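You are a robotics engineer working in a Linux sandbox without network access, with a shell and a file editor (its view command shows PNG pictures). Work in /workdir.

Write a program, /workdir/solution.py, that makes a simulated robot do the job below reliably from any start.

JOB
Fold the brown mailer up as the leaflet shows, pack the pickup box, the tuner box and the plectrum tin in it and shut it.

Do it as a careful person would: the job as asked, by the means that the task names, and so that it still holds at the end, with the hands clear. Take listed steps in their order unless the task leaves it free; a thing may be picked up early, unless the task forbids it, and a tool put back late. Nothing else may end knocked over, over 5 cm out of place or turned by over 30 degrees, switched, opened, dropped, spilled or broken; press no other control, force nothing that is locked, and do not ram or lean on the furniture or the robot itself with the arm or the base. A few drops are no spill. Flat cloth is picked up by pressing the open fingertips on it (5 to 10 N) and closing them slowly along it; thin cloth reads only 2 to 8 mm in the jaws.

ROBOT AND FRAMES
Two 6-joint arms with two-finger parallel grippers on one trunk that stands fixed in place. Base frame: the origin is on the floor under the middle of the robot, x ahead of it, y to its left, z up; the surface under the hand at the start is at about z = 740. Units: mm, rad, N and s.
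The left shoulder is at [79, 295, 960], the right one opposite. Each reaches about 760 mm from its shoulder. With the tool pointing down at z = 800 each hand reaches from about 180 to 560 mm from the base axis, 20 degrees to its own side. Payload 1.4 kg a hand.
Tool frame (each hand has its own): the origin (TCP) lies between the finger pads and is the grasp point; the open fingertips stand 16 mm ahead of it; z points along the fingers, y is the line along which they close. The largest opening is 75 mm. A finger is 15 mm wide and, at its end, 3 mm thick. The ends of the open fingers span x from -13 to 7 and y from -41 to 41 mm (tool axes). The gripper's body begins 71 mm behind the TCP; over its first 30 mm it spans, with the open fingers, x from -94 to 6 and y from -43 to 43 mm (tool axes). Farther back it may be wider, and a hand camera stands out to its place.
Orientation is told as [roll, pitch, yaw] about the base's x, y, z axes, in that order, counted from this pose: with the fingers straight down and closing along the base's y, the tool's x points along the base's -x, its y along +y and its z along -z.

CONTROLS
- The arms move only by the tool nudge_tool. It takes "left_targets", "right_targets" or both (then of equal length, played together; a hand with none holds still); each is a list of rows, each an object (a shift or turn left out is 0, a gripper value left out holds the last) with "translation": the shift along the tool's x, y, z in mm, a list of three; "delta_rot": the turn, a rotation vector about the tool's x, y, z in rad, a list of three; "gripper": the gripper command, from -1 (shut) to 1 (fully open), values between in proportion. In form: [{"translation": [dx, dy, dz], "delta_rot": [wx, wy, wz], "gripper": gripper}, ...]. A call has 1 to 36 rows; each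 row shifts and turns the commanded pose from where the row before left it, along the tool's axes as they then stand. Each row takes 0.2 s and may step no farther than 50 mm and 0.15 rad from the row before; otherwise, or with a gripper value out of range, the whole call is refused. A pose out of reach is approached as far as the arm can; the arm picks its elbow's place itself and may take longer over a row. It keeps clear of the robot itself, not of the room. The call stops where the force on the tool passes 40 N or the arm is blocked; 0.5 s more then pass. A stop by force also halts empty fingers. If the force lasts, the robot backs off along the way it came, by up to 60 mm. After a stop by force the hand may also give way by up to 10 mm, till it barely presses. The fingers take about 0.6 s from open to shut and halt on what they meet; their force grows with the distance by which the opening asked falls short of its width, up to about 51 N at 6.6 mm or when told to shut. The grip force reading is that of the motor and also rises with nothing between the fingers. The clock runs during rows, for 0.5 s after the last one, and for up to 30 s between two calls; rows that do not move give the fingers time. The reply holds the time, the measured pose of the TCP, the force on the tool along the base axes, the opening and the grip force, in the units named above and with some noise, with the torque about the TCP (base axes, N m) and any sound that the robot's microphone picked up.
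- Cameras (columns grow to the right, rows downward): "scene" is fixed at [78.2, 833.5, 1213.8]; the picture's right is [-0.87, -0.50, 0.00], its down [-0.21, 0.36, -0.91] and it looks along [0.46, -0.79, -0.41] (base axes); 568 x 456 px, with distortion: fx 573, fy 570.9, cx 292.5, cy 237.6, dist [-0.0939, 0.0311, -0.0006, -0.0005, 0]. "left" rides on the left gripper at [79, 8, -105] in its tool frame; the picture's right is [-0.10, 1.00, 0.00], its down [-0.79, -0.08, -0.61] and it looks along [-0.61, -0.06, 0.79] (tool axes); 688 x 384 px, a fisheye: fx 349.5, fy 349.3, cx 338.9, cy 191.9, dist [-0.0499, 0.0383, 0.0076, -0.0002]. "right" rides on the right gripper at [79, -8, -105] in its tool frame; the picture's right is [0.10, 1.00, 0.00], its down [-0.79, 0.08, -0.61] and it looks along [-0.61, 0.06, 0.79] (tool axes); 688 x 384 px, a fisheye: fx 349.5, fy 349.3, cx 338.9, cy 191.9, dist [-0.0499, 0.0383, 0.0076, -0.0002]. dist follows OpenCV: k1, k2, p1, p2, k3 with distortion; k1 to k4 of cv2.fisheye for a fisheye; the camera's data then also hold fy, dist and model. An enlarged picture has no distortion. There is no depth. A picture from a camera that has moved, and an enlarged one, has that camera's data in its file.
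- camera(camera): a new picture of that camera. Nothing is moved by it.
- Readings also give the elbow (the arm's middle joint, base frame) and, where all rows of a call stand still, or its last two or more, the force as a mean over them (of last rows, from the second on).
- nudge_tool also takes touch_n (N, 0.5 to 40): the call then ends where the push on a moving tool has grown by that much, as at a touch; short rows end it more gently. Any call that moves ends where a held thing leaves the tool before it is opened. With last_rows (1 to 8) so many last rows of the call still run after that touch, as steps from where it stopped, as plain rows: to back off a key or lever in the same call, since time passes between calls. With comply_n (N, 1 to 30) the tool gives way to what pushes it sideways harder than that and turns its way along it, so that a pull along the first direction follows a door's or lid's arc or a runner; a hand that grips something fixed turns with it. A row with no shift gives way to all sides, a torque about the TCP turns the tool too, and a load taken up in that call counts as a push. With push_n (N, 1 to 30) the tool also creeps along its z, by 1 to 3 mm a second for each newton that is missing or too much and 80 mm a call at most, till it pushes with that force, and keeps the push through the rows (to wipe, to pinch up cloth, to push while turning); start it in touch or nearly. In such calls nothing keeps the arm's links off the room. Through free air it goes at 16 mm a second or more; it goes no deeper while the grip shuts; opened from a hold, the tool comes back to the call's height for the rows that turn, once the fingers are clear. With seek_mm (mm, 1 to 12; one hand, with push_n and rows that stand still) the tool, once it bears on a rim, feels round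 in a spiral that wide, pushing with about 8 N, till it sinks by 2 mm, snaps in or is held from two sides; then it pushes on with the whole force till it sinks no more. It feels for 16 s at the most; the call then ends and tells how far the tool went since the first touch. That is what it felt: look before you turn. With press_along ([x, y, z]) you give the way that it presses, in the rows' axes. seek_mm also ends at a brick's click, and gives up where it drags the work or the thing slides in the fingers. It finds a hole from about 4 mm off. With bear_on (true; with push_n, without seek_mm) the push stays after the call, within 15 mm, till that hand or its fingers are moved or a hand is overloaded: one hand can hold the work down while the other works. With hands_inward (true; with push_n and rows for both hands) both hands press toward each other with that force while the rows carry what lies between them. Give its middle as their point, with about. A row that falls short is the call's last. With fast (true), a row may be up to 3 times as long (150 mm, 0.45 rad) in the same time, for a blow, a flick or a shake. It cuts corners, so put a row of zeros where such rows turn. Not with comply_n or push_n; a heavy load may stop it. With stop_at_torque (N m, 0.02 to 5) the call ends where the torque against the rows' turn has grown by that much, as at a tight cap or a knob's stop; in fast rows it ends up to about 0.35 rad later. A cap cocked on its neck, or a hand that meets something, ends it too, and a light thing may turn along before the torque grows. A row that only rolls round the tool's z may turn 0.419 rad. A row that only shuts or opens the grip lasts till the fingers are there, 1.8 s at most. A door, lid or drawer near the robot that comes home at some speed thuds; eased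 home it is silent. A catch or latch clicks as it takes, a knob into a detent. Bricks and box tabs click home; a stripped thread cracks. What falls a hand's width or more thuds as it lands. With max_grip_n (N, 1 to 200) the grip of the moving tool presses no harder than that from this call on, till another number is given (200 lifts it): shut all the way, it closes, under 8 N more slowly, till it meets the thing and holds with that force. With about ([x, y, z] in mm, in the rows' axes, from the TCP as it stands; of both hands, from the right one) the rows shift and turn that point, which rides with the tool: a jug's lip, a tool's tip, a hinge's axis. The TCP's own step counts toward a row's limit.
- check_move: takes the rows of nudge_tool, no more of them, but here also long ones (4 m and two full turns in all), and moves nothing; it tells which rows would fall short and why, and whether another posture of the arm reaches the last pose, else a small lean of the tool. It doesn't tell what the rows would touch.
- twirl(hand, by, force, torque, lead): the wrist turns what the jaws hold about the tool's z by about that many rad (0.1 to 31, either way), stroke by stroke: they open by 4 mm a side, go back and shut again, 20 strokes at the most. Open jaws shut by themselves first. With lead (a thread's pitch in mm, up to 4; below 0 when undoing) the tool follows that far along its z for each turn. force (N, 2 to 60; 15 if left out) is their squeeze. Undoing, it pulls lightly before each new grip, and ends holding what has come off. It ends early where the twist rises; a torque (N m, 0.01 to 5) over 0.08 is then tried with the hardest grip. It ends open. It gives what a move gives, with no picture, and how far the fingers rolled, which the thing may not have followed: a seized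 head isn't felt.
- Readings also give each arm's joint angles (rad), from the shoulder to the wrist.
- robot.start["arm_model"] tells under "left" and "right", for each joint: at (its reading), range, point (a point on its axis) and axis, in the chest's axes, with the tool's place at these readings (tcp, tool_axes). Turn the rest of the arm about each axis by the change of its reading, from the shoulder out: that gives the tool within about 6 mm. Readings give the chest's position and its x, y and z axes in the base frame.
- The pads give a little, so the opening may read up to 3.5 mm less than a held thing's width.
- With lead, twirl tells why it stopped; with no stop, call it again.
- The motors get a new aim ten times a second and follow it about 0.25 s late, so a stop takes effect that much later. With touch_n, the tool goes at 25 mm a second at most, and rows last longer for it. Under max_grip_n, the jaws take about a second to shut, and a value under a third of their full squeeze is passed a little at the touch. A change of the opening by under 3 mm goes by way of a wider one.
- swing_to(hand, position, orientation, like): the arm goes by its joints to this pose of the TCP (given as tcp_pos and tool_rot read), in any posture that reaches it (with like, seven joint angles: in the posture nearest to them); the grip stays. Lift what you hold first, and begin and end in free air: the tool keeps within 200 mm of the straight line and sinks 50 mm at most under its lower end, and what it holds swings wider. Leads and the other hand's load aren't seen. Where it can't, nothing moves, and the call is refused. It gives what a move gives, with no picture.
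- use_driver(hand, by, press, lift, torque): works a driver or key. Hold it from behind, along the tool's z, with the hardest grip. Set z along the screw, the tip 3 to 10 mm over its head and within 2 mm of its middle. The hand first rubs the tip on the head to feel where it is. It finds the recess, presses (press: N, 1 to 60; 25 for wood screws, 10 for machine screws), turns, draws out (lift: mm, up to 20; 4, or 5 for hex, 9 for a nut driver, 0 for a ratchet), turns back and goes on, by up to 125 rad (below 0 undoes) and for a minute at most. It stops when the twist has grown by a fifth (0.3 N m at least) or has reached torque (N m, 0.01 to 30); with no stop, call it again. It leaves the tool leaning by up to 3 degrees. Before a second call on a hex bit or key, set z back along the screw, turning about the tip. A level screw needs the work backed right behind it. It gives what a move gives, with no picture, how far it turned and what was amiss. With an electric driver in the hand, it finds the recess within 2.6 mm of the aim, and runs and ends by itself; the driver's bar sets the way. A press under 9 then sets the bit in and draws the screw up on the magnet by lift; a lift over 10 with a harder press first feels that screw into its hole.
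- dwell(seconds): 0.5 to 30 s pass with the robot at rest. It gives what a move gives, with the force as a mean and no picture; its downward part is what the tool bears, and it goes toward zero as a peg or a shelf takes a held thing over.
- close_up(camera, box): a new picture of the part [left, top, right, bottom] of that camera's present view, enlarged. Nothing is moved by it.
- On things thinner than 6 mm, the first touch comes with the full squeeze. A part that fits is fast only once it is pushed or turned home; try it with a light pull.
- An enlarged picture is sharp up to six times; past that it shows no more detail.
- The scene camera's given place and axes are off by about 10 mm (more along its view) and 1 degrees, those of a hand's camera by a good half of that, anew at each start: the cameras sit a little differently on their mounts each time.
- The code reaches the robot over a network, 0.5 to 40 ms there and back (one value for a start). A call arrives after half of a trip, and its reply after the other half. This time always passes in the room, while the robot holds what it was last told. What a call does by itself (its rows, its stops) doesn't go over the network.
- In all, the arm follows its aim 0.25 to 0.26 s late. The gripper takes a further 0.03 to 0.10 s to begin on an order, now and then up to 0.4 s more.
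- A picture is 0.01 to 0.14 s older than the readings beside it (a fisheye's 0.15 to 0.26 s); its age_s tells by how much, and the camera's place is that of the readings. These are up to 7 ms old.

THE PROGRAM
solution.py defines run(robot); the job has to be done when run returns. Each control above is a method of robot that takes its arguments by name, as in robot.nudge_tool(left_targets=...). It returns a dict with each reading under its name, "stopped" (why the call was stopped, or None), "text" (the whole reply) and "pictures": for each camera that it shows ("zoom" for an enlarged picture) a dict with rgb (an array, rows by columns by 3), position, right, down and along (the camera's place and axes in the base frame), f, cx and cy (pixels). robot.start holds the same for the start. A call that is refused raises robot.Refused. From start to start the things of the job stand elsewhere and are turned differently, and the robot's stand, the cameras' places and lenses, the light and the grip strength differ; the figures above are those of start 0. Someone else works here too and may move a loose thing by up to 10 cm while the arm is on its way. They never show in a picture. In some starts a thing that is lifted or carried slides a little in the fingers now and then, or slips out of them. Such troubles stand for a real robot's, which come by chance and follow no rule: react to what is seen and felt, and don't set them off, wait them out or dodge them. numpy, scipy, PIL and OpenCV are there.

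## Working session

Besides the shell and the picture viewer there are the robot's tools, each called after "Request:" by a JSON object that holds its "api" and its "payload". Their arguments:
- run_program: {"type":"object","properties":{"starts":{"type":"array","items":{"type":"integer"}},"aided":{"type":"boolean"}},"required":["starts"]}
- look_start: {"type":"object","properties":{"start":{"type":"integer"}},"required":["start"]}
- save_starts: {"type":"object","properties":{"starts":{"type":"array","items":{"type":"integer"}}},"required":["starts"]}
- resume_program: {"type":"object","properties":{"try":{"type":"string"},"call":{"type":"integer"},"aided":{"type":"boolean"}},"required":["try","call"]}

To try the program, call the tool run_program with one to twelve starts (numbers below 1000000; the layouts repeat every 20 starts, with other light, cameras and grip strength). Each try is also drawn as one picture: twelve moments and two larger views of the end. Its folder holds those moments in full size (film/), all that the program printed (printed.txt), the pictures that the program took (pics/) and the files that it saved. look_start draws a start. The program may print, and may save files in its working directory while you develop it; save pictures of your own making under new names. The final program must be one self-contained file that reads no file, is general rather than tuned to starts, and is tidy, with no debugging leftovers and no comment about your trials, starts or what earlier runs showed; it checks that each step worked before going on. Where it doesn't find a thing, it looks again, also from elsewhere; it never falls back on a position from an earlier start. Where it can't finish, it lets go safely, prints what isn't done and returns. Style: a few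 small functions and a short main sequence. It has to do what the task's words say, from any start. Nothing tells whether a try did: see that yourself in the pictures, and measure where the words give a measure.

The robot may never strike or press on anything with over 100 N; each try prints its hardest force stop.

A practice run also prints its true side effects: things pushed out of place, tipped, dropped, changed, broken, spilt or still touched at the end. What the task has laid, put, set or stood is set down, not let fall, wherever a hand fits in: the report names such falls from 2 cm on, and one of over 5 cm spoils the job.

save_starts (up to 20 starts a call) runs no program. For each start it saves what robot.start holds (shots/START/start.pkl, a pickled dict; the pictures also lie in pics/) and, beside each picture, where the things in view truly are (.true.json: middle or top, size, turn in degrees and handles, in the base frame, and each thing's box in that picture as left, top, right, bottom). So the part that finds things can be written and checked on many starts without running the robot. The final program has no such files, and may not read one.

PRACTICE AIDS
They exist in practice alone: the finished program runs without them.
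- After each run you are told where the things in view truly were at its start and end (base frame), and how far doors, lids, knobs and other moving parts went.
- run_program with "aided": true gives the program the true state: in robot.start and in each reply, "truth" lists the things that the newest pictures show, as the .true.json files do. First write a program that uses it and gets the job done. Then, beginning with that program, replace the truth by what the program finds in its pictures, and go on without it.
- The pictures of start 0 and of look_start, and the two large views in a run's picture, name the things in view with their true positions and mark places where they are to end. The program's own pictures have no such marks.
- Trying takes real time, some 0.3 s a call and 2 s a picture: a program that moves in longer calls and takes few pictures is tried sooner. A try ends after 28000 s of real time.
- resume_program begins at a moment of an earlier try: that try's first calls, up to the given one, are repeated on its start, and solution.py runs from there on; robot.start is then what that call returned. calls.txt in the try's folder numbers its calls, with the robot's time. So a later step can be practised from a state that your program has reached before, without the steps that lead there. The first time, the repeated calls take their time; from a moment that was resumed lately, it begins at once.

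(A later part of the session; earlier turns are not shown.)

```bash
cd /workdir; cat src/c_views.py src/d_blank.py src/d_mailer.py
```

```text
# ---------------------------------------------------------------- pictures

class View:
    """A picture with its camera's pose and its colour maps."""

    def __init__(self, picture, arm=None):
        self.picture, self.arm = picture, arm
        axes = np.stack([picture[k] for k in ('right', 'down', 'along')], 1)
        self.pose = self.given = frame(Rotation.from_matrix(axes).as_matrix(), picture['position'])
        if arm:
            self.joints, self.hand, self.opening = arm.joints, arm.pose, arm.width
            self.pose = arm.true_camera(self.joints, self.given)
        log = np.log(cv2.GaussianBlur(picture['rgb'].astype('f4') + 4, (0, 0), .8))
        self.warmth = (log[..., 0] + log[..., 1]) / 2 - log[..., 2]
        self.redness = log[..., 0] - log[..., 1]
        self.light = log.mean(2)

    def pixels(self, points, pose=None):
        p = self.picture
        x, y, z = np.moveaxis(apply(inverse(self.pose if pose is None else pose), points), -1, 0)
        k = p.get('dist')
        if p.get('model') == 'fisheye':
            r = np.hypot(x, y) + 1e-9
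            t = np.minimum(np.arctan2(r, z), 1.4)
            scale = t * np.polyval([k[3], k[2], k[1], k[0], 1], t * t) / r
            x, y = x * scale, y * scale
        else:
            x, y = np.clip([x, y] / np.maximum(z, 1e-3), -2, 2)
            if p.get('model') == 'radial':
                r = x * x + y * y
                scale = np.polyval([k[4], k[1], k[0], 1], r)
                x, y = (x * scale + 2 * k[2] * x * y + k[3] * (r + 2 * x * x),
                        y * scale + 2 * k[3] * x * y + k[2] * (r + 2 * y * y))
        return np.stack([p['cx'] + p['f'] * x, p['cy'] + p.get('fy', p['f']) * y], -1)

    def rays(self, pixels):
        """The directions in which a hand's camera sees pixels."""
        p = self.picture
        K = vec((p['f'], 0, p['cx']), (0, p['fy'], p['cy']), (0, 0, 1))
        flat = cv2.fisheye.undistortPoints(pixels.astype(float)[:, None], K, vec(*p['dist']))[:, 0]
        rays = np.c_[flat, np.ones(len(flat))] @ self.pose[:3, :3].T
        return rays / np.linalg.norm(rays, axis=1)[:, None]

    def clear(self):
        """Where the camera's own hand does not hide the view."""
        mask = np.ones(self.light.shape, 'u1')
        for part in hand_shape(self.opening + 3)[:3]:
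            cv2.fillConvexPoly(mask, cv2.convexHull(self.pixels(apply(self.hand, part)).astype('i4')), 0)
        return cv2.erode(mask, np.ones((19, 19)))

    def tints(self):
        """Warmth and redness, counted from those of the card."""
        return self.warmth - self.arm.card[0], self.redness - self.arm.card[1]

    def sample(self, image, points, pose=None):
        """An image's values where the points show; NaN outside it."""
        px = self.pixels(points, pose).astype('f4')
        values = cv2.remap(image, px.reshape(len(px), -1, 2), None, cv2.INTER_LINEAR, borderValue=np.nan)
        return values.reshape(px.shape[:-1])

    def browns(self):
        """Warmth and light where card or wood shows, NaN elsewhere."""
        ground = grid(np.arange(230, 520, 4), np.arange(-200, 240, 4), TABLE)
        warmth, redness = self.sample(self.warmth, ground), self.sample(self.redness, ground)
        brown = warmth > np.nanpercentile(warmth, 85) - .35
        mask = (abs(self.warmth - np.median(warmth[brown]) - .04) < .22) & (abs(self.redness - np.median(redness[brown])) < .12)
        mask = cv2.erode(mask.astype('u1'), np.ones((5, 5))) > 0
        return [np.where(mask, image, np.nan).astype('f4') for image in (self.warmth, self.light)]


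def grid(xs, ys, z):
    return np.stack(np.meshgrid(xs, ys, z, indexing='ij'), -1)[:, :, 0].astype(float)


# ---------------------------------------------------------------- the flat blank

OUTLINE = [(-119, 12), (-119, 85), (-117, 87), (-115.5, 109), (-101, 132), (-58.5, 132), (-54.5, 128), (-52.5, 133),
           (-52.5, 156), (-48.3, 157), (-45.5, 229), (45.5, 229), (48.3, 157), (52.5, 156), (52.5, 133), (54.5, 128),
           (58.5, 132), (101, 132), (115.5, 109), (117, 87), (123, 80), (127.5, 97), (140.5, 115), (163, 135.5),
           (191, 135.5), (211, 77.5), (218.9, 77.5), (221, 72.3), (263, 72.3), (275, 66), (280.5, 55), (280.5, 0)]
CREASES = [((-51.5, 0), (-51.5, 80)), ((51.5, 0), (51.5, 80)), ((119.3, 0), (119.3, 72)), ((218.9, 0), (218.9, 68)),
           ((-48, 88), (-16, 88)), ((48, 88), (16, 88)), ((60, 85), (112, 85)), ((-60, 85), (-112, 85)),
           ((128, 77.1), (205, 77.1))]
STEP_FILTER = vec(-1, -1, -1, -1, -1, -.5, 0, .5, 1, 1, 1, 1, 1) / 5.5
LINE_FILTER = vec(1, 1, .6, 0, -.6, -1.2, -1.6, -1.2, -.6, 0, .6, 1, 1) / 5.2


def spread(segments, spacing, height):
    """Points spread along level segments, and the normals to their left."""
    points, normals = [], []
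    for a, b in np.array(list(segments), float):
        count = int(np.linalg.norm(b - a) // spacing)
        for k in range(count):
            points.append([*a + (b - a) * (k + .5) / count, height])
            normals.append(np.cross((0, 0, 1), [*unit(b - a), 0]))
    return np.array(points), np.array(normals)


def along(segments):
    """Points along segments of the blank's left half and of its mirror image, and their normals."""
    return [np.vstack([half, half * [1, -1, 1]]) for half in spread(segments, 6, 3)]


EDGE_POINTS, EDGE_NORMALS = along(zip(OUTLINE, OUTLINE[1:]))
CREASE_POINTS, CREASE_NORMALS = along(CREASES)


def search_blank(view):
    """Likely places (x, y, yaw) of the flat blank, best first: its outline is less warm than the wood."""
    xs, ys = np.arange(-150, 900, 4), np.arange(-520, 540, 4)
    top = view.sample(view.browns()[0], grid(xs, ys, TABLE + 3))
    slopes = [cv2.GaussianBlur(np.nan_to_num(np.clip(g, -.03, .03)), (0, 0), 1.3) for g in np.gradient(top)]
    found = []
    for yaw in range(-51, 52, 3):
        R = turn((0, 0, 1), yaw)
        cells = np.round(EDGE_POINTS @ R.T / 4).astype(int)
        score = sum(n[0] * slopes[0][82 + i:166 + i, 76 + j:188 + j] + n[1] * slopes[1][82 + i:166 + i, 76 + j:188 + j]
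                    for (i, j, _), n in zip(cells, EDGE_NORMALS @ R.T))
        i, j = np.unravel_index(score.argmax(), score.shape)
        found.append((score[i, j], xs[82 + i], ys[76 + j], yaw))
    return [place[1:] for place in sorted(found, reverse=True)[:3]]


def fit_blank(view, box, reaches=(16, 12, 8, 5, 3, 3)):
    """The camera's pose in the box's axes, from the blank's edges and creases, and how many points agree."""
    warmth, light = view.browns()
    points, normals = np.vstack([EDGE_POINTS, CREASE_POINTS]), np.vstack([EDGE_NORMALS, CREASE_NORMALS])
    tangents, is_edge = np.cross((0, 0, 1), normals), np.arange(len(points)) < len(EDGE_POINTS)
    guess, x = inverse(box) @ view.pose, np.zeros(6)
    for reach in reaches:
        pose, across = guess @ offset(x), np.arange(-reach - 3, reach + 3.1, .5)
        strips = (points[:, None, None] + normals[:, None, None] * across[:, None, None]
                  + tangents[:, None, None] * vec(-2, 0, 2)[:, None])
        windows = [np.lib.stride_tricks.sliding_window_view(view.sample(image, strips, pose).mean(2), 13, 1)
                   for image in (warmth, light)]
        shifts, good = peaks(np.where(is_edge[:, None], windows[0] @ STEP_FILTER, windows[1] @ LINE_FILTER), .015)
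        if good.sum() < 30:
            return pose, 0
        seen = (points + normals * (shifts / 2 - reach)[:, None])[good]
        px = view.pixels(seen, pose)
        way = (view.pixels(seen + tangents[good], pose) - px)[:, ::-1] * [-1, 1]
        way /= np.linalg.norm(way, axis=1)[:, None]
        fit = least_squares(lambda x: np.r_[((view.pixels(points[good], guess @ offset(x)) - px) * way).sum(1),
                                            x / vec(40, 40, 40, .15, .15, .15)],
                            x, loss='cauchy', f_scale=reach / 5, x_scale=vec(1, 1, 1, .003, .003, .003))
        x = fit.x
    return guess @ offset(x), int((abs(fit.fun[:-6]) < 1).sum())


def peaks(responses, least):
    """Where each row peaks, between its samples, and whether that peak can be trusted."""
    rows, filled = np.arange(len(responses)), np.nan_to_num(responses)
    best = filled.argmax(1)
    k = np.clip(best, 1, filled.shape[1] - 2)
    before, top, after = filled[rows, k - 1], filled[rows, k], filled[rows, k + 1]
    good = (np.isfinite(responses).mean(1) > .7) & (top > least) & (k == best)
    return k + (before - after) / np.minimum(before + after - 2 * top, -1e-6) / 2, good


def flat_place(T):
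    return vec(*T[:2, 3], np.degrees(np.arctan2(T[1, 0], T[0, 0])))


def sight_blank(view, guess=None):
    """The camera's pose in the box's axes, or None if the flat blank is not made out."""
    pose, agreeing = fit_blank(view, guess) if guess is not None else (None, 0)
    if agreeing < 170:
        pose, agreeing = max((fit_blank(view, on_table(*place)) for place in search_blank(view)), key=lambda f: f[1])
    note('sight', agreeing)
    return pose if agreeing >= 170 else None


def adjust(rig, sights, box):
    """Fit both arms' errors and the blank's place to all sights; gives the blank's frame and each sight's miss."""
    def misses(x):
        errors, box = {LEFT: x[:18], RIGHT: x[18:36]}, on_table(*x[36:])
        moves = [inverse(box @ seen) @ view.arm.true_camera(view.joints, view.given, errors[view.arm.side])
                 for view, seen in sights]
        return np.array([np.r_[apply(T, (0, 0, 200)) - (0, 0, 200), 150 * rotvec(T[:3, :3])] for T in moves]) * 2

    spread = np.tile(Arm.SPREAD, 2)
    x = np.r_[rig[LEFT].errors, rig[RIGHT].errors, flat_place(box)]
    x = least_squares(lambda x: np.r_[misses(x).ravel(), x[:36] / spread], x, loss='soft_l1', f_scale=2,
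                      x_scale=np.r_[spread, 10, 10, 2], ftol=1e-4).x
    rig[LEFT].errors, rig[RIGHT].errors = x[:18], x[18:36]
    return on_table(*x[36:]), np.linalg.norm(misses(x), axis=1) / 2


def parked(side):
    return frame(pointing((0, 0, -1), (-1, 0, 0)), (300, 300 * side, 985)), 75


def survey_poses(side, box):
    """Varied poses from which a hand's camera sees the middle of the blank."""
    target = apply(box, (40, 0, 0))
    for ahead, inward, roll, distance in ((0, 5, 0, 200), (-12, 10, -35, 150), (-5, 40, 0, 170), (25, 30, 30, 170),
                                          (20, 35, 90, 170), (0, 5, 70, 130), (30, -5, 10, 130)):
        R = turn((1, 0, 0), -side * inward) @ turn((0, 1, 0), -ahead) @ turn((0, 0, 1), -side * roll) @ parked(side)[0][:3, :3]
        T = tool(target, R, vec(15, 0, 0) + distance * vec(-.25, 0, .97))
        T[:3, 3] = np.maximum(T[:3, 3], (285, -np.inf, TABLE + 85))
        yield T


def find_blank(rig, side):
    """Look for the flat blank from one place after another; gives the view and the camera's pose in the box's axes."""
    for x, y, inward, ahead in ((340, 70, .1, 0), (300, 0, 0, -.15), (400, 150, .3, .2), (330, 200, .1, 0), (400, 0, .2, .2)):
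        rig.go(side, frame(pointing((ahead, -inward * side, -1), (-1, 0, 0)), (x, y * side, 965)))
        view = rig.look(side)
        seen = sight_blank(view)
        if seen is not None:
            rig.go(side, parked(side))
            return view, seen
    raise Failed('the flat mailer is not to be seen')


def survey(rig, side, box):
    """Sights of the flat blank from many sides."""
    sights = []
    for T in survey_poses(side, box):
        if rig[side].reaches(T) and rig.go(side, T):
            view = rig.look(side)
            sights.append((view, sight_blank(view, box)))
    rig.go(side, parked(side))
    return [(view, seen) for view, seen in sights if seen is not None]


def calibrate(rig):
    """Learn the arms' errors and the card's colour from the flat blank, and give its frame. The sights must all agree."""
    rig.move({side: [parked(side)] for side in NAME})
    middle = grid(np.arange(-45, 110, 5), np.arange(-70, 70, 5), CARD)
    for _ in range(3):
        sights = [find_blank(rig, side) for side in NAME]
        box = sights[0][0].pose @ inverse(sights[0][1])
        for side in NAME:
            box = adjust(rig, sights, box)[0]
            sights += survey(rig, side, box)
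            rig[side].card = np.nanmedian([[view.sample(image, middle, seen) for image in (view.warmth, view.redness)]
                                           for view, seen in sights if view.arm.side == side], (0, 2, 3))
        box, misses = adjust(rig, sights, box)
        note('cal', flat_place(box), misses, np.degrees(rig[side].errors[:6]), rig[side].errors[6:9], rig[side].errors[12:15])
        if misses.max() < 5:
            return box
        for arm in rig.arms.values():
            arm.errors = np.zeros(18)
    raise Failed('the sights of the flat mailer do not agree')


# ---------------------------------------------------------------- the mailer while it is folded

def blank_map():
    """The flat blank in cells of 1 mm, each with its panel's number, or -1."""
    cells = np.full((420, 480), -1, 'i1')
    for k, (*_, outline) in enumerate(PANELS.values()):
        cv2.fillPoly(cells, [np.int32(vec(*outline) + (125, 240))[:, ::-1]], k)
    return cells


def panel_at(u, v, cells=blank_map()):
    return cells[np.clip(u + 125.5, 0, 419).astype(int), np.clip(v + 240.5, 0, 479).astype(int)]


def card_edges():
    """Points along all cut edges and creases: their panels, places and directions, and whether they lie on a crease."""
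    rows = []
    for k, (*_, outline) in enumerate(PANELS.values()):
        for point, normal in zip(*spread(zip(outline, np.roll(outline, -1, 0)), 7, CARD / 2)):
            beyond = panel_at(*point[:2] + 2 * normal[:2] * np.sign(normal[:2] @ (point[:2] - np.mean(outline, 0))))
            if beyond < 0 or PARENTS[beyond] != k:
                rows.append((k, point.astype('f4'), np.cross(normal, (0, 0, 1)).astype('f4'), beyond == PARENTS[k]))
    return map(np.array, zip(*rows))


OWNERS, POINTS, WAYS, ON_CREASE = card_edges()
BENDS = {'floor': (0, 0), 'front': (-4, 120), 'back': (-4, 120), 'lid': (-20, 100), 'flap': (-4, 120), 'ear': (-24, 128),
         'outer': (0, 96), 'top': (0, 92), 'inner': (0, 92), 'wing': (-72, 176)}
LEAST, MOST = vec(*[BENDS[name.split()[-1]] for name in PANELS]).T


class Edges:
    """How much each pixel of a view looks like an edge of card, for each of twelve directions."""

    def __init__(self, rig, view):
        self.view, self.clear, other = view, view.clear(), rig.arms[-view.arm.side]
        *fingers, body, wrist = hand_shape(other.width)
        for part in (*fingers, np.vstack([body, wrist, (-44, 45, -260), (-44, -45, -260)])):
            cv2.fillConvexPoly(self.clear, cv2.convexHull(view.pixels(apply(other.pose, part)).astype('i4')), 0)
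        self.clear[[0, -1]] = self.clear[:, [0, -1]] = 0
        w, r = view.tints()
        brown = cv2.erode(((abs(w - .1) < .3) & (abs(r - .03) < .14)).astype('f4'), np.ones((3, 3)))
        brown = cv2.dilate(brown, np.ones((9, 9)))
        (light_y, light_x), (warmth_y, warmth_x) = np.gradient(view.light / .06), np.gradient(view.warmth / .04)
        xx, yy, xy = (cv2.Sobel(view.light / .08, -1, *order) for order in ((2, 0), (0, 2), (1, 1)))
        y, x = np.mgrid[-4:5, -4:5]
        self.maps = np.zeros((12, *w.shape), 'f4')
        for k in range(12):
            c, s = float(cos(15 * k)), float(sin(15 * k))
            line = np.exp(-(x * c + y * s) ** 2 / 12.5) * np.maximum(1 - abs(y * c - x * s), 0)
            across = c * light_y - s * light_x, c * warmth_y - s * warmth_x, s * s * xx + c * c * yy - 2 * s * c * xy
            energy = sum(cv2.filter2D(image, -1, line / line.sum()) ** 2 for image in across)
            energy = cv2.GaussianBlur(energy / (1 + energy), (0, 0), .8)
            self.maps[k] = (energy - .8 * cv2.blur(energy, (15, 15))) * brown

    def shown(self, box, angles):
        """For each row of angles: the places and directions of the edge points, and how well the camera sees each."""
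        moves, panels = folded(angles), np.arange(len(PANELS))[:, None]
        R, t = moves[..., :3, :3], moves[..., :3, 3]
        eyes = np.einsum('hkij,hki->hkj', R, apply(inverse(box), self.view.pose[:3, 3]).astype('f4') - t)
        sight = eyes[:, OWNERS] - POINTS
        on_face = POINTS + np.sign(sight) * np.float32([0, 0, CARD / 2])
        points = np.einsum('hnij,hnj->hni', R[:, OWNERS], on_face) + t[:, OWNERS]
        u, v, w = np.moveaxis((points[:, None] - t[:, :, None]) @ R, -1, 0)
        share = (CARD / 2 - w) / (eyes[..., 2:] - w + 1e-9)
        met = panel_at(u + share * (eyes[..., :1] - u), v + share * (eyes[..., 1:2] - v))
        hidden = ((met == panels) & (OWNERS != panels) & (share > .003) & (share < 1)).any(1)
        facing = np.clip(8 * abs(sight[..., 2]) / np.linalg.norm(sight, axis=2), .3, 1)
        return points, np.einsum('hnij,nj->hni', R[:, OWNERS], WAYS), ~hidden * np.where(ON_CREASE, 1, facing)

    def match(self, points, ways, weights, bar=.1):
        """How far each row of edge points, given in the room, does better on the picture's edges than the bar."""
        px = self.view.pixels(points)
        dx, dy = np.moveaxis(self.view.pixels(points + ways) - px, -1, 0)
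        x, y = np.moveaxis(np.clip(px + .5, 0, np.subtract(self.clear.shape[::-1], 1)).astype(int), -1, 0)
        direction = np.round(np.arctan2(dy, dx) * 12 / np.pi).astype(int) % 12
        return ((self.maps[direction, y, x] - bar) * self.clear[y, x] * weights * np.minimum(np.hypot(dx, dy), 1.2)).sum(-1)


def merits(pictures, box, rows, bar=.1):
    shown = (picture.shown(box, rows) for picture in pictures)
    return sum(picture.match(apply(box, points), ways @ box[:3, :3].T, weights, bar)
               for picture, (points, ways, weights) in zip(pictures, shown))


def best_place(pictures, box, angles, reach, step, spin):
    """The place near the given one at which a mailer with these angles fits the pictures best."""
    shifts = grid(*[np.arange(-reach, reach + .1, step)] * 2, 0).reshape(-1, 1, 3)
    shown, found = [picture.shown(box, angles[None]) for picture in pictures], []
    for yaw in np.arange(-spin, spin + .01, step * 2 / 3):
        T = spun(box, yaw)
        scores = sum(picture.match(apply(T, points[weights > 0]) + shifts, ways[weights > 0] @ T[:3, :3].T, weights[weights > 0])
                     for picture, (points, ways, weights) in zip(pictures, shown))
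        found.append((scores.max(), frame(p=shifts[scores.argmax(), 0]) @ T))
    return max(found, key=lambda place: place[0])[1]


def fit_mailer(pictures, box, angles, turns, likely):
    """Make the given turns of creases, and shift the whole, till the model fits the pictures; gives merit, place and angles."""
    for steps, search in ((range(-176, 177, 4), (9, 1.5, 3)), (range(-12, 13, 2), (3, 1, 4 / 3)), (range(-2, 3), (1, .5, 2 / 3))):
        for way in turns:
            rows = angles + np.outer(steps, way)
            rows = rows[np.isfinite(likely(rows))]
            scores = merits(pictures, box, rows) + likely(rows)
            angles = rows[scores.argmax()]
        box = best_place(pictures, box, angles, *search)
    return scores.max(), box, angles


def sight_mailer(rig, views, box, angles, aims):
    """The mailer's place and angles, or None if it is not made out. The aims are angles that may have come about since."""
    def likely(rows):
        near = np.maximum(*(weight * np.exp(-((rows - start) / 12) ** 2) for weight, start in zip((1, .7), starts)))
        possible = (rows >= LEAST) & (rows <= MOST) & (abs(rows - starts[1]) <= 48 + 200 * turning(*aims))
        return np.where(possible, 2 * near, -np.inf).sum(1)

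    def turning(*names):
        return np.isin(list(PANELS), names) * 1.0

    pictures = [Edges(rig, view) for view in views]
    starts = [vec(*{**angles, **changes}.values()) for changes in (aims, {})]
    loose = [name for name in PANELS if name in ('front', 'back', 'lid', 'left wing', 'right wing', *aims) and 'inner' not in name]
    turns = [turning(name, name.replace('top', 'inner')) for name in loose] + [turning('back') - turning('lid')]
    for search in ((18, 3, 6), (124, 4, 32)):
        _, place, fitted = max((fit_mailer(pictures, best_place(pictures, box, start, *search), start, turns, likely)
                                for start in starts[:1 + bool(aims)]), key=lambda fit: fit[0])
        S['q'] = .1 + .1 * merits(pictures, place, fitted[None])[0] / (merits(pictures, place, fitted[None])[0] - merits(pictures, place, fitted[None], .2)[0]); S.setdefault('qs', []).append(S['q']); S.setdefault('bs', []).append(place)
        if merits(pictures, place, fitted[None], S.get('bar', .24))[0] > 0:
            return place, dict(zip(PANELS, fitted))
    return None
```

```bash
cd /workdir; python3 dev/final.py; python3 -c "import solution"; grep -n "note\|tag=" solution.py | head; cp solution.py /tmp/final_a.py
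```

```text
1693 lines; longest 153 ; >130: 21
1432:    """Look at a thing from nearby and note its place; False if that is not where it was."""
```

Request:
{"api": "run_program", "payload": {"starts": [123456,654321]}}

```text
start 123456: the program ran to its end; ended at 1079 s after 514 calls; force stops 1, the hardest at 40 N; side effects: none; picture: runs/091_start123456/film.png
truly, at the start (base frame, mm): brown mailer middle [309.0, 84.0, 741.0], turned -96.0 degrees; pickup box middle [484.0, 276.0, 749.0], turned -115.0 degrees; brown mailer inside top [313.0, 83.0, 743.0], turned -96.0 degrees; tuner box middle [464.0, -130.0, 748.0], turned 97.0 degrees; plectrum tin middle [571.0, -206.0, 748.0], turned 114.0 degrees; yellow plug middle [323.0, -505.0, 745.0], turned -90.0 degrees; yellow plug middle [323.0, -445.0, 745.0], turned -90.0 degrees; white plug middle [323.0, -566.0, 745.0], turned -90.0 degrees; red plug middle [333.0, -385.0, 747.0], turned -90.0 degrees; yellow power lead middle [234.0, -475.0, 743.0]; brown mailer left outer wall middle [322.0, 205.0, 741.0], turned to -0.0 degrees (shut 90.0, open 0.0); brown mailer front wall middle [224.0, 93.0, 741.0], turned to 0.0 degrees (shut 90.0, open 0.0); brown mailer back wall middle [394.0, 74.0, 741.0], turned to -0.0 degrees (shut 90.0, open 0.0); brown mailer left front ear middle [237.0, 200.0, 741.0], turned to -0.0 degrees (shut 90.0, open 0.0); brown mailer left back ear middle [404.0, 181.0, 741.0], turned to 0.0 degrees (shut 90.0, open 0.0); brown mailer left wall top middle [326.0, 243.0, 741.0], turned to -0.0 degrees (shut 90.0, open 0.0)
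truly, at the end (base frame, mm): brown mailer right wall top middle [395.0, -2.0, 809.0], turned to 92.1 degrees (shut 90.0, open 0.0); brown mailer left wall top middle [405.0, 168.0, 809.0], turned to 93.0 degrees (shut 90.0, open 0.0); brown mailer right outer wall middle [395.0, -5.0, 776.0], turned to 89.6 degrees (shut 90.0, open 0.0); brown mailer right inner wall middle [395.0, 2.0, 776.0], turned to 87.2 degrees (shut 90.0, open 0.0); brown mailer left outer wall middle [405.0, 172.0, 776.0], turned to 89.6 degrees (shut 90.0, open 0.0); brown mailer right lid wing middle [398.0, 12.0, 783.0], turned to 103.2 degrees (shut 90.0, open 0.0); brown mailer left inner wall middle [405.0, 165.0, 776.0], turned to 86.4 degrees (shut 90.0, open 0.0); brown mailer left lid wing middle [406.0, 154.0, 783.0], turned to 103.2 degrees (shut 90.0, open 0.0); brown mailer lid middle [400.0, 83.0, 807.0], turned to 91.5 degrees (shut 90.0, open 0.0); brown mailer front wall middle [348.0, 87.0, 775.0], turned to 88.6 degrees (shut 90.0, open 0.0); brown mailer tuck flap middle [351.0, 86.0, 774.0], turned to 88.1 degrees (shut 90.0, open 0.0); red plug middle [333.0, -325.0, 747.0], turned -90.0 degrees; teal t-shirt middle [321.0, 551.0, 784.0]; red patch lead middle [234.0, -355.0, 743.0]; red plug middle [333.0, -385.0, 747.0], turned -90.0 degrees; yellow plug middle [323.0, -445.0, 745.0], turned -90.0 degrees
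truly, parts that move: brown mailer left outer wall turns from 90 (shut) to 0 (open) degrees: -0 at the start, -0 to 90.5 on the way, 89.6 at the end; brown mailer front wall turns from 90 (shut) to 0 (open) degrees: 0 at the start, 0 to 137.5 on the way, 88.6 at the end; brown mailer back wall turns from 90 (shut) to 0 (open) degrees: -0 at the start, -0 to 146.2 on the way, 91.1 at the end; brown mailer left front ear turns from 90 (shut) to 0 (open) degrees: -0 at the start, -5.3 to 158.2 on the way, 89.9 at the end; brown mailer left back ear turns from 90 (shut) to 0 (open) degrees: 0 at the start, -15.2 to 150.4 on the way, 89.5 at the end; brown mailer left wall top turns from 90 (shut) to 0 (open) degrees: -0 at the start, -0 to 94.3 on the way, 93 at the end; brown mailer left inner wall turns from 90 (shut) to 0 (open) degrees: -0 at the start, -0 to 136.4 on the way, 86.4 at the end; brown mailer right inner wall turns from 90 (shut) to 0 (open) degrees: -0 at the start, -0 to 109.6 on the way, 87.2 at the end
Trouble with the front wall: stopped in row 8 (left hand): the force on the tool passed its limit at 40 N (the readings are from after the stop); the commanded pose is now the measured one
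The mailer is folded, packed and shut.

start 654321: the program ran to its end; ended at 1063 s after 505 calls; force stops 0; side effects: none; picture: runs/091_start654321/film.png
truly, at the start (base frame, mm): brown mailer middle [295.0, -7.0, 741.0], turned -94.0 degrees; pickup box middle [431.0, 192.0, 749.0], turned -141.0 degrees; brown mailer inside top [299.0, -8.0, 743.0], turned -94.0 degrees; tuner box middle [381.0, -296.0, 748.0], turned -81.0 degrees; plectrum tin middle [508.0, -230.0, 748.0], turned -123.0 degrees; brown mailer left outer wall middle [304.0, 115.0, 741.0], turned to -0.0 degrees (shut 90.0, open 0.0); brown mailer left wall top middle [306.0, 152.0, 741.0], turned to -0.0 degrees (shut 90.0, open 0.0); brown mailer left back ear middle [386.0, 94.0, 741.0], turned to 0.0 degrees (shut 90.0, open 0.0); brown mailer left inner wall middle [309.0, 188.0, 741.0], turned to -0.0 degrees (shut 90.0, open 0.0); brown mailer left front ear middle [219.0, 106.0, 741.0], turned to -0.0 degrees (shut 90.0, open 0.0); brown mailer right inner wall middle [280.0, -203.0, 741.0], turned to -0.0 degrees (shut 90.0, open 0.0); brown mailer back wall middle [380.0, -14.0, 741.0], turned to -0.0 degrees (shut 90.0, open 0.0); brown mailer front wall middle [210.0, -1.0, 741.0], turned to 0.0 degrees (shut 90.0, open 0.0); brown mailer right wall top middle [283.0, -167.0, 741.0], turned to -0.0 degrees (shut 90.0, open 0.0); brown mailer left lid wing middle [470.0, 82.0, 741.0], turned to 0.0 degrees (shut 90.0, open 0.0); brown mailer right outer wall middle [286.0, -130.0, 741.0], turned to -0.0 degrees (shut 90.0, open 0.0)
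truly, at the end (base frame, mm): brown mailer middle [379.0, -17.0, 741.0], turned -91.0 degrees; brown mailer right wall top middle [377.0, -103.0, 810.0], turned to 89.8 degrees (shut 90.0, open 0.0); brown mailer left wall top middle [381.0, 68.0, 809.0], turned to 93.1 degrees (shut 90.0, open 0.0); brown mailer right outer wall middle [377.0, -106.0, 776.0], turned to 89.6 degrees (shut 90.0, open 0.0); brown mailer left outer wall middle [381.0, 71.0, 776.0], turned to 89.6 degrees (shut 90.0, open 0.0); brown mailer right inner wall middle [377.0, -99.0, 776.0], turned to 89.6 degrees (shut 90.0, open 0.0); brown mailer right lid wing middle [380.0, -89.0, 783.0], turned to 103.2 degrees (shut 90.0, open 0.0); brown mailer left inner wall middle [381.0, 64.0, 776.0], turned to 86.3 degrees (shut 90.0, open 0.0); brown mailer left lid wing middle [383.0, 54.0, 783.0], turned to 103.2 degrees (shut 90.0, open 0.0); brown mailer lid middle [380.0, -18.0, 807.0], turned to 92.3 degrees (shut 90.0, open 0.0); brown mailer front wall middle [327.0, -16.0, 775.0], turned to 88.7 degrees (shut 90.0, open 0.0); brown mailer tuck flap middle [331.0, -17.0, 774.0], turned to 87.3 degrees (shut 90.0, open 0.0); red plug middle [333.0, -425.0, 747.0], turned -90.0 degrees; red patch lead middle [234.0, -455.0, 743.0]; teal t-shirt middle [321.0, 451.0, 784.0]; red plug middle [333.0, -485.0, 747.0], turned -90.0 degrees
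truly, parts that move: brown mailer left outer wall turns from 90 (shut) to 0 (open) degrees: -0 at the start, -0 to 90.4 on the way, 89.6 at the end; brown mailer left wall top turns from 90 (shut) to 0 (open) degrees: -0 at the start, -0.1 to 94.3 on the way, 93.1 at the end; brown mailer left back ear turns from 90 (shut) to 0 (open) degrees: 0 at the start, -27.1 to 152.6 on the way, 89.5 at the end; brown mailer left inner wall turns from 90 (shut) to 0 (open) degrees: -0 at the start, -0.1 to 138.2 on the way, 86.3 at the end; brown mailer left front ear turns from 90 (shut) to 0 (open) degrees: -0 at the start, -3.3 to 156.7 on the way, 89.4 at the end; brown mailer right inner wall turns from 90 (shut) to 0 (open) degrees: -0 at the start, -0 to 135.7 on the way, 89.6 at the end; brown mailer back wall turns from 90 (shut) to 0 (open) degrees: -0 at the start, -0 to 146.3 on the way, 90.3 at the end; brown mailer front wall turns from 90 (shut) to 0 (open) degrees: 0 at the start, 0 to 136.3 on the way, 88.7 at the end
The mailer is folded, packed and shut.
```

View /workdir/runs/091_start123456/film.png

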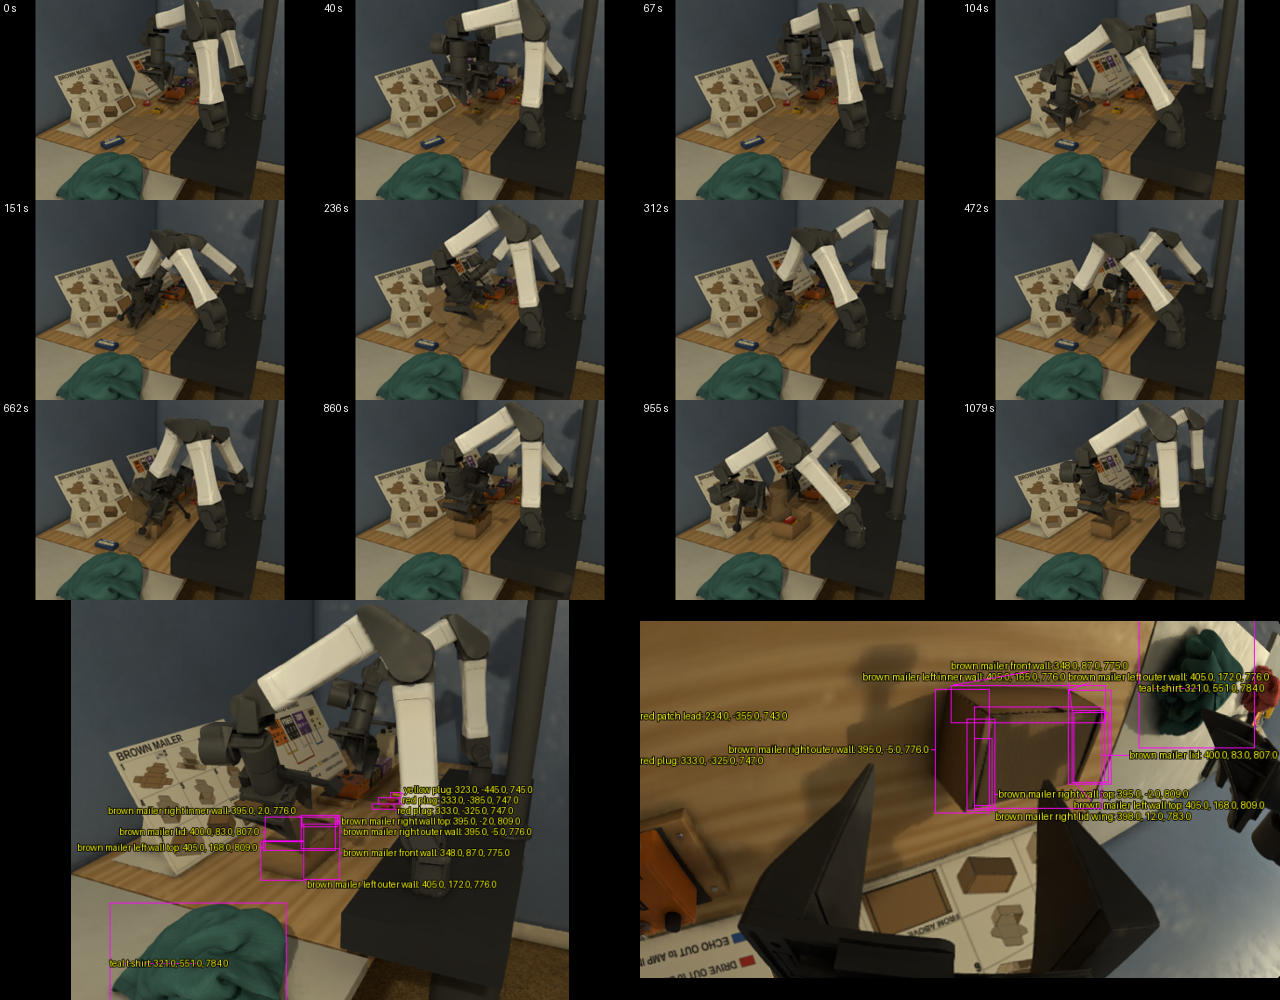

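```bash
cd /workdir; ls runs/091_start123456 runs/091_start123456/film; ls runs/091_start123456/pics | wc -l; grep -n -i -B6 -A3 "stop" runs/091_start123456/calls.txt | cut -c1-220 | head -60; for r in 088_start60011 088_start62; do grep -B12 -A4 "TROUBLE" runs/$r/log.txt | cut -c1-200; done
```

```text
runs/091_start123456:
calls.txt
film
film.png
pics
printed.txt
solution.py

runs/091_start123456/film:
00_0s.png
01_40s.png
02_67s.png
03_104s.png
04_151s.png
05_236s.png
06_312s.png
07_472s.png
08_662s.png
09_860s.png
10_955s.png
11_1079s.png
186
[145]b123 l:11,75,52 e-15,9,3 F-1,3,6 w0 bw=135 l=-2
[146]b134 l:8,75,48 e-13,8,9 F0,7,11 w0 lbe=-7 bw=139 l=-6
[147]back l:-2,76,36 e-18,10,10 F5,8,21 w0 lbe=-29 l=-20 bw=148
[149]off l:78,190,103 e-2,-0,2 F-2,-0,-0 w0 bm@383,52,741,1,0 l=-13 bw=144 rbe=-28 lbe=-26 row=0
[150] r:-25,0,9 e4,-2,4 F-0,-1,-0 w0 bm@383,53,741,1,0 bw=89 lbe=-22 l=-11
[157]look [376.5  54.    0.3] q35 b=82 lw=28 rw=3 | err [-1.  -1.4 -1.1] l:-11 lbe:-22 rbe:-28
== the front wall 0 293.8
[158] l:28,6,16 e-1,0,1 F-3,1,2 w0 bw=78 rbe=-26
[159]hold l:22,10,2 e-7,4,-2 F1,0,24 w0 bm@384,52,741,1,0 bw=75
[161]a45 r:-65,-21,52 e6,6,3 F-4,0,-1 w45 fw=51 rbe=-24
[162]front r:-55,-46,57 e0,0,0 F-0,0,-0 w24 bm@408,59,745,4,4 bw=77 fw=43 lbe=-19 rbe=-20
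   STOP stopped in row 8 (left hand): the force on the tool passed its limit at 40 N (the readings are from after the stop); the commanded pose is now the measured one ['stops so far: 1, the hardest a
TROUBLE stopped in row 8 (left hand): the force on the tool passed its limit at 40 N (the readings are from after the stop); the commanded pose is now the mea
[164] l:33,0,11 e0,0,-0 F1,-1,2 w0 bm@409,59,745,4,4
[165] l:21,30,28 e-11,6,-9 F0,-1,-2 w0 bm@411,61,746,6,5 fw=40
[167] r:-49,-48,58 e5,0,1 F-1,-1,-1 w38 bm@413,61,741,7,0 fw=38
[174]look [407.   62.5   7.3] q12 q33 f=37 b=77 l=-13 lw=22 rw=-1 | err [-0.6 -1.1 -0.1] lbe:-19 rbe:-20grep: runs/088_start62/log.txt: No such file or directory
```

```bash
cd /workdir
sed -n 150,175p runs/091_start123456/calls.txt | cut -c1-200
```

```text
150 226.7 s nudge_tool
151 228.0 s nudge_tool
152 232.3 s nudge_tool
153 233.5 s dwell
154 233.5 s camera
155 235.8 s nudge_tool
156 237.4 s nudge_tool
157 238.6 s dwell
158 238.6 s camera
159 240.7 s nudge_tool
160 243.2 s nudge_tool
161 244.4 s dwell
162 244.4 s camera
163 245.6 s dwell
164 245.6 s camera
165 250.9 s nudge_tool
166 252.8 s nudge_tool
167 254.2 s nudge_tool
168 255.4 s dwell
169 255.4 s camera
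170 259.3 s nudge_tool
171 263.1 s nudge_tool
172 264.2 s nudge_tool
173 265.3 s nudge_tool
174 266.8 s nudge_tool
175 292.3 s dwell
```

Request:
{"api": "run_program", "payload": {"starts": [310000,421002,532003,643004,754005,865006,976007,187008,298009,409010,511011,622014]}}

```text
start 310000: the program ran to its end; ended at 1142 s after 526 calls; force stops 0; side effects: none; picture: runs/092_start310000/film.png
truly, at the start (base frame, mm): brown mailer middle [378.0, 130.0, 741.0], turned -112.0 degrees; pickup box middle [511.0, 378.0, 749.0], turned -94.0 degrees; brown mailer inside top [382.0, 129.0, 743.0], turned -112.0 degrees; tuner box middle [480.0, -163.0, 748.0], turned -37.0 degrees; plectrum tin middle [357.0, -183.0, 748.0], turned -171.0 degrees; brown mailer right inner wall middle [304.0, -51.0, 741.0], turned to -0.0 degrees (shut 90.0, open 0.0); brown mailer right wall top middle [318.0, -18.0, 741.0], turned to -0.0 degrees (shut 90.0, open 0.0); brown mailer right outer wall middle [332.0, 17.0, 741.0], turned to 0.0 degrees (shut 90.0, open 0.0); brown mailer right front ear middle [260.0, 63.0, 741.0], turned to -0.0 degrees (shut 90.0, open 0.0); brown mailer front wall middle [299.0, 163.0, 741.0], turned to 0.0 degrees (shut 90.0, open 0.0); brown mailer right back ear middle [415.0, -1.0, 741.0], turned to 0.0 degrees (shut 90.0, open 0.0); brown mailer left front ear middle [341.0, 262.0, 741.0], turned to -0.0 degrees (shut 90.0, open 0.0); brown mailer left outer wall middle [425.0, 244.0, 741.0], turned to -0.0 degrees (shut 90.0, open 0.0); brown mailer right lid wing middle [496.0, -28.0, 741.0], turned to 0.0 degrees (shut 90.0, open 0.0); brown mailer back wall middle [458.0, 98.0, 741.0], turned to -0.0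 degrees (shut 90.0, open 0.0); brown mailer left wall top middle [439.0, 278.0, 741.0], turned to -0.0 degrees (shut 90.0, open 0.0)
truly, at the end (base frame, mm): brown mailer right wall top middle [402.0, 1.0, 810.0], turned to 87.9 degrees (shut 90.0, open 0.0); brown mailer left wall top middle [408.0, 171.0, 809.0], turned to 93.0 degrees (shut 90.0, open 0.0); brown mailer right outer wall middle [402.0, -3.0, 776.0], turned to 89.6 degrees (shut 90.0, open 0.0); brown mailer left outer wall middle [408.0, 174.0, 776.0], turned to 89.6 degrees (shut 90.0, open 0.0); brown mailer right inner wall middle [402.0, 5.0, 777.0], turned to 91.5 degrees (shut 90.0, open 0.0); brown mailer right lid wing middle [404.0, 15.0, 783.0], turned to 103.2 degrees (shut 90.0, open 0.0); brown mailer left inner wall middle [408.0, 167.0, 776.0], turned to 86.4 degrees (shut 90.0, open 0.0); brown mailer left lid wing middle [410.0, 157.0, 783.0], turned to 103.2 degrees (shut 90.0, open 0.0); brown mailer lid middle [405.0, 86.0, 807.0], turned to 91.5 degrees (shut 90.0, open 0.0); brown mailer front wall middle [353.0, 88.0, 775.0], turned to 89.2 degrees (shut 90.0, open 0.0); red plug middle [383.0, -275.0, 747.0], turned -90.0 degrees; red patch lead middle [284.0, -305.0, 743.0]; red plug middle [383.0, -335.0, 747.0], turned -90.0 degrees; yellow plug middle [373.0, -395.0, 745.0], turned -90.0 degrees; teal t-shirt middle [371.0, 601.0, 784.0]; yellow power lead middle [284.0, -425.0, 743.0]
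truly, parts that move: brown mailer right inner wall turns from 90 (shut) to 0 (open) degrees: -0 at the start, -0 to 139.5 on the way, 91.5 at the end; brown mailer right wall top turns from 90 (shut) to 0 (open) degrees: -0 at the start, -1.3 to 90.9 on the way, 87.9 at the end; brown mailer right outer wall turns from 90 (shut) to 0 (open) degrees: 0 at the start, 0 to 90.5 on the way, 89.6 at the end; brown mailer right front ear turns from 90 (shut) to 0 (open) degrees: -0 at the start, -5.9 to 154.4 on the way, 89.4 at the end; brown mailer front wall turns from 90 (shut) to 0 (open) degrees: 0 at the start, 0 to 137.9 on the way, 89.2 at the end; brown mailer right back ear turns from 90 (shut) to 0 (open) degrees: 0 at the start, -47.3 to 145.8 on the way, 89.5 at the end; brown mailer left front ear turns from 90 (shut) to 0 (open) degrees: -0 at the start, -5.9 to 152.6 on the way, 89.7 at the end; brown mailer left outer wall turns from 90 (shut) to 0 (open) degrees: -0 at the start, -0 to 90.5 on the way, 89.6 at the end
Trouble with the lid's wings: the left hand cannot reach [497. 290. 910.]
The mailer is folded, packed and shut.

start 421002: the program ran to its end; ended at 1160 s after 541 calls; force stops 1, the hardest at 40 N; side effects: none; picture: runs/092_start421002/film.png
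truly, at the start (base frame, mm): brown mailer middle [373.0, 4.0, 741.0], turned -57.0 degrees; pickup box middle [605.0, 321.0, 749.0], turned 54.0 degrees; brown mailer inside top [376.0, 6.0, 743.0], turned -57.0 degrees; tuner box middle [588.0, -64.0, 748.0], turned -172.0 degrees; plectrum tin middle [637.0, -169.0, 748.0], turned 138.0 degrees; brown mailer left outer wall middle [305.0, 106.0, 741.0], turned to -0.0 degrees (shut 90.0, open 0.0); brown mailer left wall top middle [284.0, 137.0, 741.0], turned to -0.0 degrees (shut 90.0, open 0.0); brown mailer left inner wall middle [264.0, 167.0, 741.0], turned to -0.0 degrees (shut 90.0, open 0.0); brown mailer left back ear middle [383.0, 140.0, 741.0], turned to 0.0 degrees (shut 90.0, open 0.0); white plug middle [423.0, -516.0, 745.0], turned -90.0 degrees; yellow power lead middle [334.0, -425.0, 743.0]; brown mailer left front ear middle [243.0, 47.0, 741.0], turned to -0.0 degrees (shut 90.0, open 0.0); yellow plug middle [423.0, -455.0, 745.0], turned -90.0 degrees; yellow plug middle [423.0, -395.0, 745.0], turned -90.0 degrees; brown mailer back wall middle [444.0, 51.0, 741.0], turned to -0.0 degrees (shut 90.0, open 0.0); brown mailer front wall middle [301.0, -43.0, 741.0], turned to 0.0 degrees (shut 90.0, open 0.0)
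truly, at the end (base frame, mm): brown mailer middle [387.0, 87.0, 741.0], turned -90.0 degrees; brown mailer right wall top middle [386.0, 2.0, 810.0], turned to 80.7 degrees (shut 90.0, open 0.0); brown mailer left wall top middle [387.0, 173.0, 809.0], turned to 93.1 degrees (shut 90.0, open 0.0); brown mailer right outer wall middle [386.0, -1.0, 776.0], turned to 89.7 degrees (shut 90.0, open 0.0); brown mailer left outer wall middle [387.0, 176.0, 776.0], turned to 89.6 degrees (shut 90.0, open 0.0); brown mailer right inner wall middle [386.0, 6.0, 777.0], turned to 98.6 degrees (shut 90.0, open 0.0); brown mailer left inner wall middle [387.0, 169.0, 776.0], turned to 86.3 degrees (shut 90.0, open 0.0); brown mailer right lid wing middle [392.0, 16.0, 783.0], turned to 103.1 degrees (shut 90.0, open 0.0); brown mailer left lid wing middle [392.0, 159.0, 783.0], turned to 103.1 degrees (shut 90.0, open 0.0); brown mailer lid middle [390.0, 87.0, 807.0], turned to 94.3 degrees (shut 90.0, open 0.0); brown mailer front wall middle [336.0, 88.0, 775.0], turned to 90.5 degrees (shut 90.0, open 0.0); brown mailer tuck flap middle [340.0, 88.0, 775.0], turned to 85.1 degrees (shut 90.0, open 0.0); red patch lead middle [334.0, -305.0, 743.0]; red plug middle [433.0, -275.0, 747.0], turned -90.0 degrees; red plug middle [433.0, -335.0, 747.0], turned -90.0 degrees; yellow plug middle [423.0, -395.0, 745.0], turned -90.0 degrees
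truly, parts that move: brown mailer left outer wall turns from 90 (shut) to 0 (open) degrees: -0 at the start, -0 to 90.5 on the way, 89.6 at the end; brown mailer left wall top turns from 90 (shut) to 0 (open) degrees: -0 at the start, -0.1 to 94.3 on the way, 93.1 at the end; brown mailer left inner wall turns from 90 (shut) to 0 (open) degrees: -0 at the start, -0.1 to 135.2 on the way, 86.3 at the end; brown mailer left back ear turns from 90 (shut) to 0 (open) degrees: 0 at the start, -41.2 to 138.6 on the way, 89.4 at the end; brown mailer left front ear turns from 90 (shut) to 0 (open) degrees: -0 at the start, -6.3 to 159.1 on the way, 90 at the end; brown mailer back wall turns from 90 (shut) to 0 (open) degrees: -0 at the start, -0.1 to 151.6 on the way, 88.3 at the end; brown mailer front wall turns from 90 (shut) to 0 (open) degrees: 0 at the start, 0 to 138 on the way, 90.5 at the end; brown mailer right front ear turns from 90 (shut) to 0 (open) degrees: -0 at the start, -6.3 to 157.7 on the way, 89.5 at the end
Trouble with the front wall: stopped in row 8 (left hand): the force on the tool passed its limit at 40 N (the readings are from after the stop); the commanded pose is now the measured one
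The mailer is folded, packed and shut.

start 532003: the program ran to its end; ended at 1075 s after 507 calls; force stops 0; side effects: none; picture: runs/092_start532003/film.png
truly, at the start (base frame, mm): brown mailer middle [311.0, 18.0, 741.0], turned -112.0 degrees; pickup box middle [516.0, 202.0, 749.0], turned -166.0 degrees; brown mailer inside top [314.0, 17.0, 743.0], turned -112.0 degrees; tuner box middle [367.0, -304.0, 748.0], turned 29.0 degrees; plectrum tin middle [393.0, -217.0, 748.0], turned 9.0 degrees; brown mailer right back ear middle [348.0, -113.0, 741.0], turned to 0.0 degrees (shut 90.0, open 0.0); brown mailer left outer wall middle [357.0, 132.0, 741.0], turned to -0.0 degrees (shut 90.0, open 0.0); brown mailer right lid wing middle [429.0, -140.0, 741.0], turned to 0.0 degrees (shut 90.0, open 0.0); brown mailer left front ear middle [273.0, 150.0, 741.0], turned to -0.0 degrees (shut 90.0, open 0.0); brown mailer front wall middle [232.0, 50.0, 741.0], turned to 0.0 degrees (shut 90.0, open 0.0); brown mailer left wall top middle [371.0, 166.0, 741.0], turned to -0.0 degrees (shut 90.0, open 0.0); brown mailer left back ear middle [429.0, 86.0, 741.0], turned to 0.0 degrees (shut 90.0, open 0.0); brown mailer back wall middle [390.0, -14.0, 741.0], turned to -0.0 degrees (shut 90.0, open 0.0); brown mailer right wall top middle [250.0, -130.0, 741.0], turned to -0.0 degrees (shut 90.0, open 0.0); brown mailer right inner wall middle [237.0, -164.0, 741.0], turned to -0.0 degrees (shut 90.0, open 0.0); brown mailer right outer wall middle [264.0, -95.0, 741.0], turned to -0.0 degrees (shut 90.0, open 0.0)
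truly, at the end (base frame, mm): brown mailer right wall top middle [394.0, -54.0, 810.0], turned to 81.7 degrees (shut 90.0, open 0.0); brown mailer left wall top middle [409.0, 116.0, 809.0], turned to 94.0 degrees (shut 90.0, open 0.0); brown mailer right outer wall middle [394.0, -57.0, 776.0], turned to 89.6 degrees (shut 90.0, open 0.0); brown mailer right inner wall middle [394.0, -50.0, 777.0], turned to 97.6 degrees (shut 90.0, open 0.0); brown mailer left outer wall middle [409.0, 119.0, 776.0], turned to 89.6 degrees (shut 90.0, open 0.0); brown mailer left inner wall middle [408.0, 112.0, 776.0], turned to 85.4 degrees (shut 90.0, open 0.0); brown mailer left lid wing middle [413.0, 102.0, 783.0], turned to 103.1 degrees (shut 90.0, open 0.0); brown mailer lid middle [405.0, 31.0, 807.0], turned to 94.7 degrees (shut 90.0, open 0.0); brown mailer front wall middle [349.0, 36.0, 775.0], turned to 88.2 degrees (shut 90.0, open 0.0); brown mailer tuck flap middle [355.0, 35.0, 775.0], turned to 84.6 degrees (shut 90.0, open 0.0); red plug middle [383.0, -375.0, 747.0], turned -90.0 degrees; red patch lead middle [284.0, -405.0, 743.0]; teal t-shirt middle [371.0, 501.0, 784.0]; red plug middle [383.0, -435.0, 747.0], turned -90.0 degrees; yellow plug middle [373.0, -495.0, 745.0], turned -90.0 degrees; yellow power lead middle [284.0, -525.0, 743.0]
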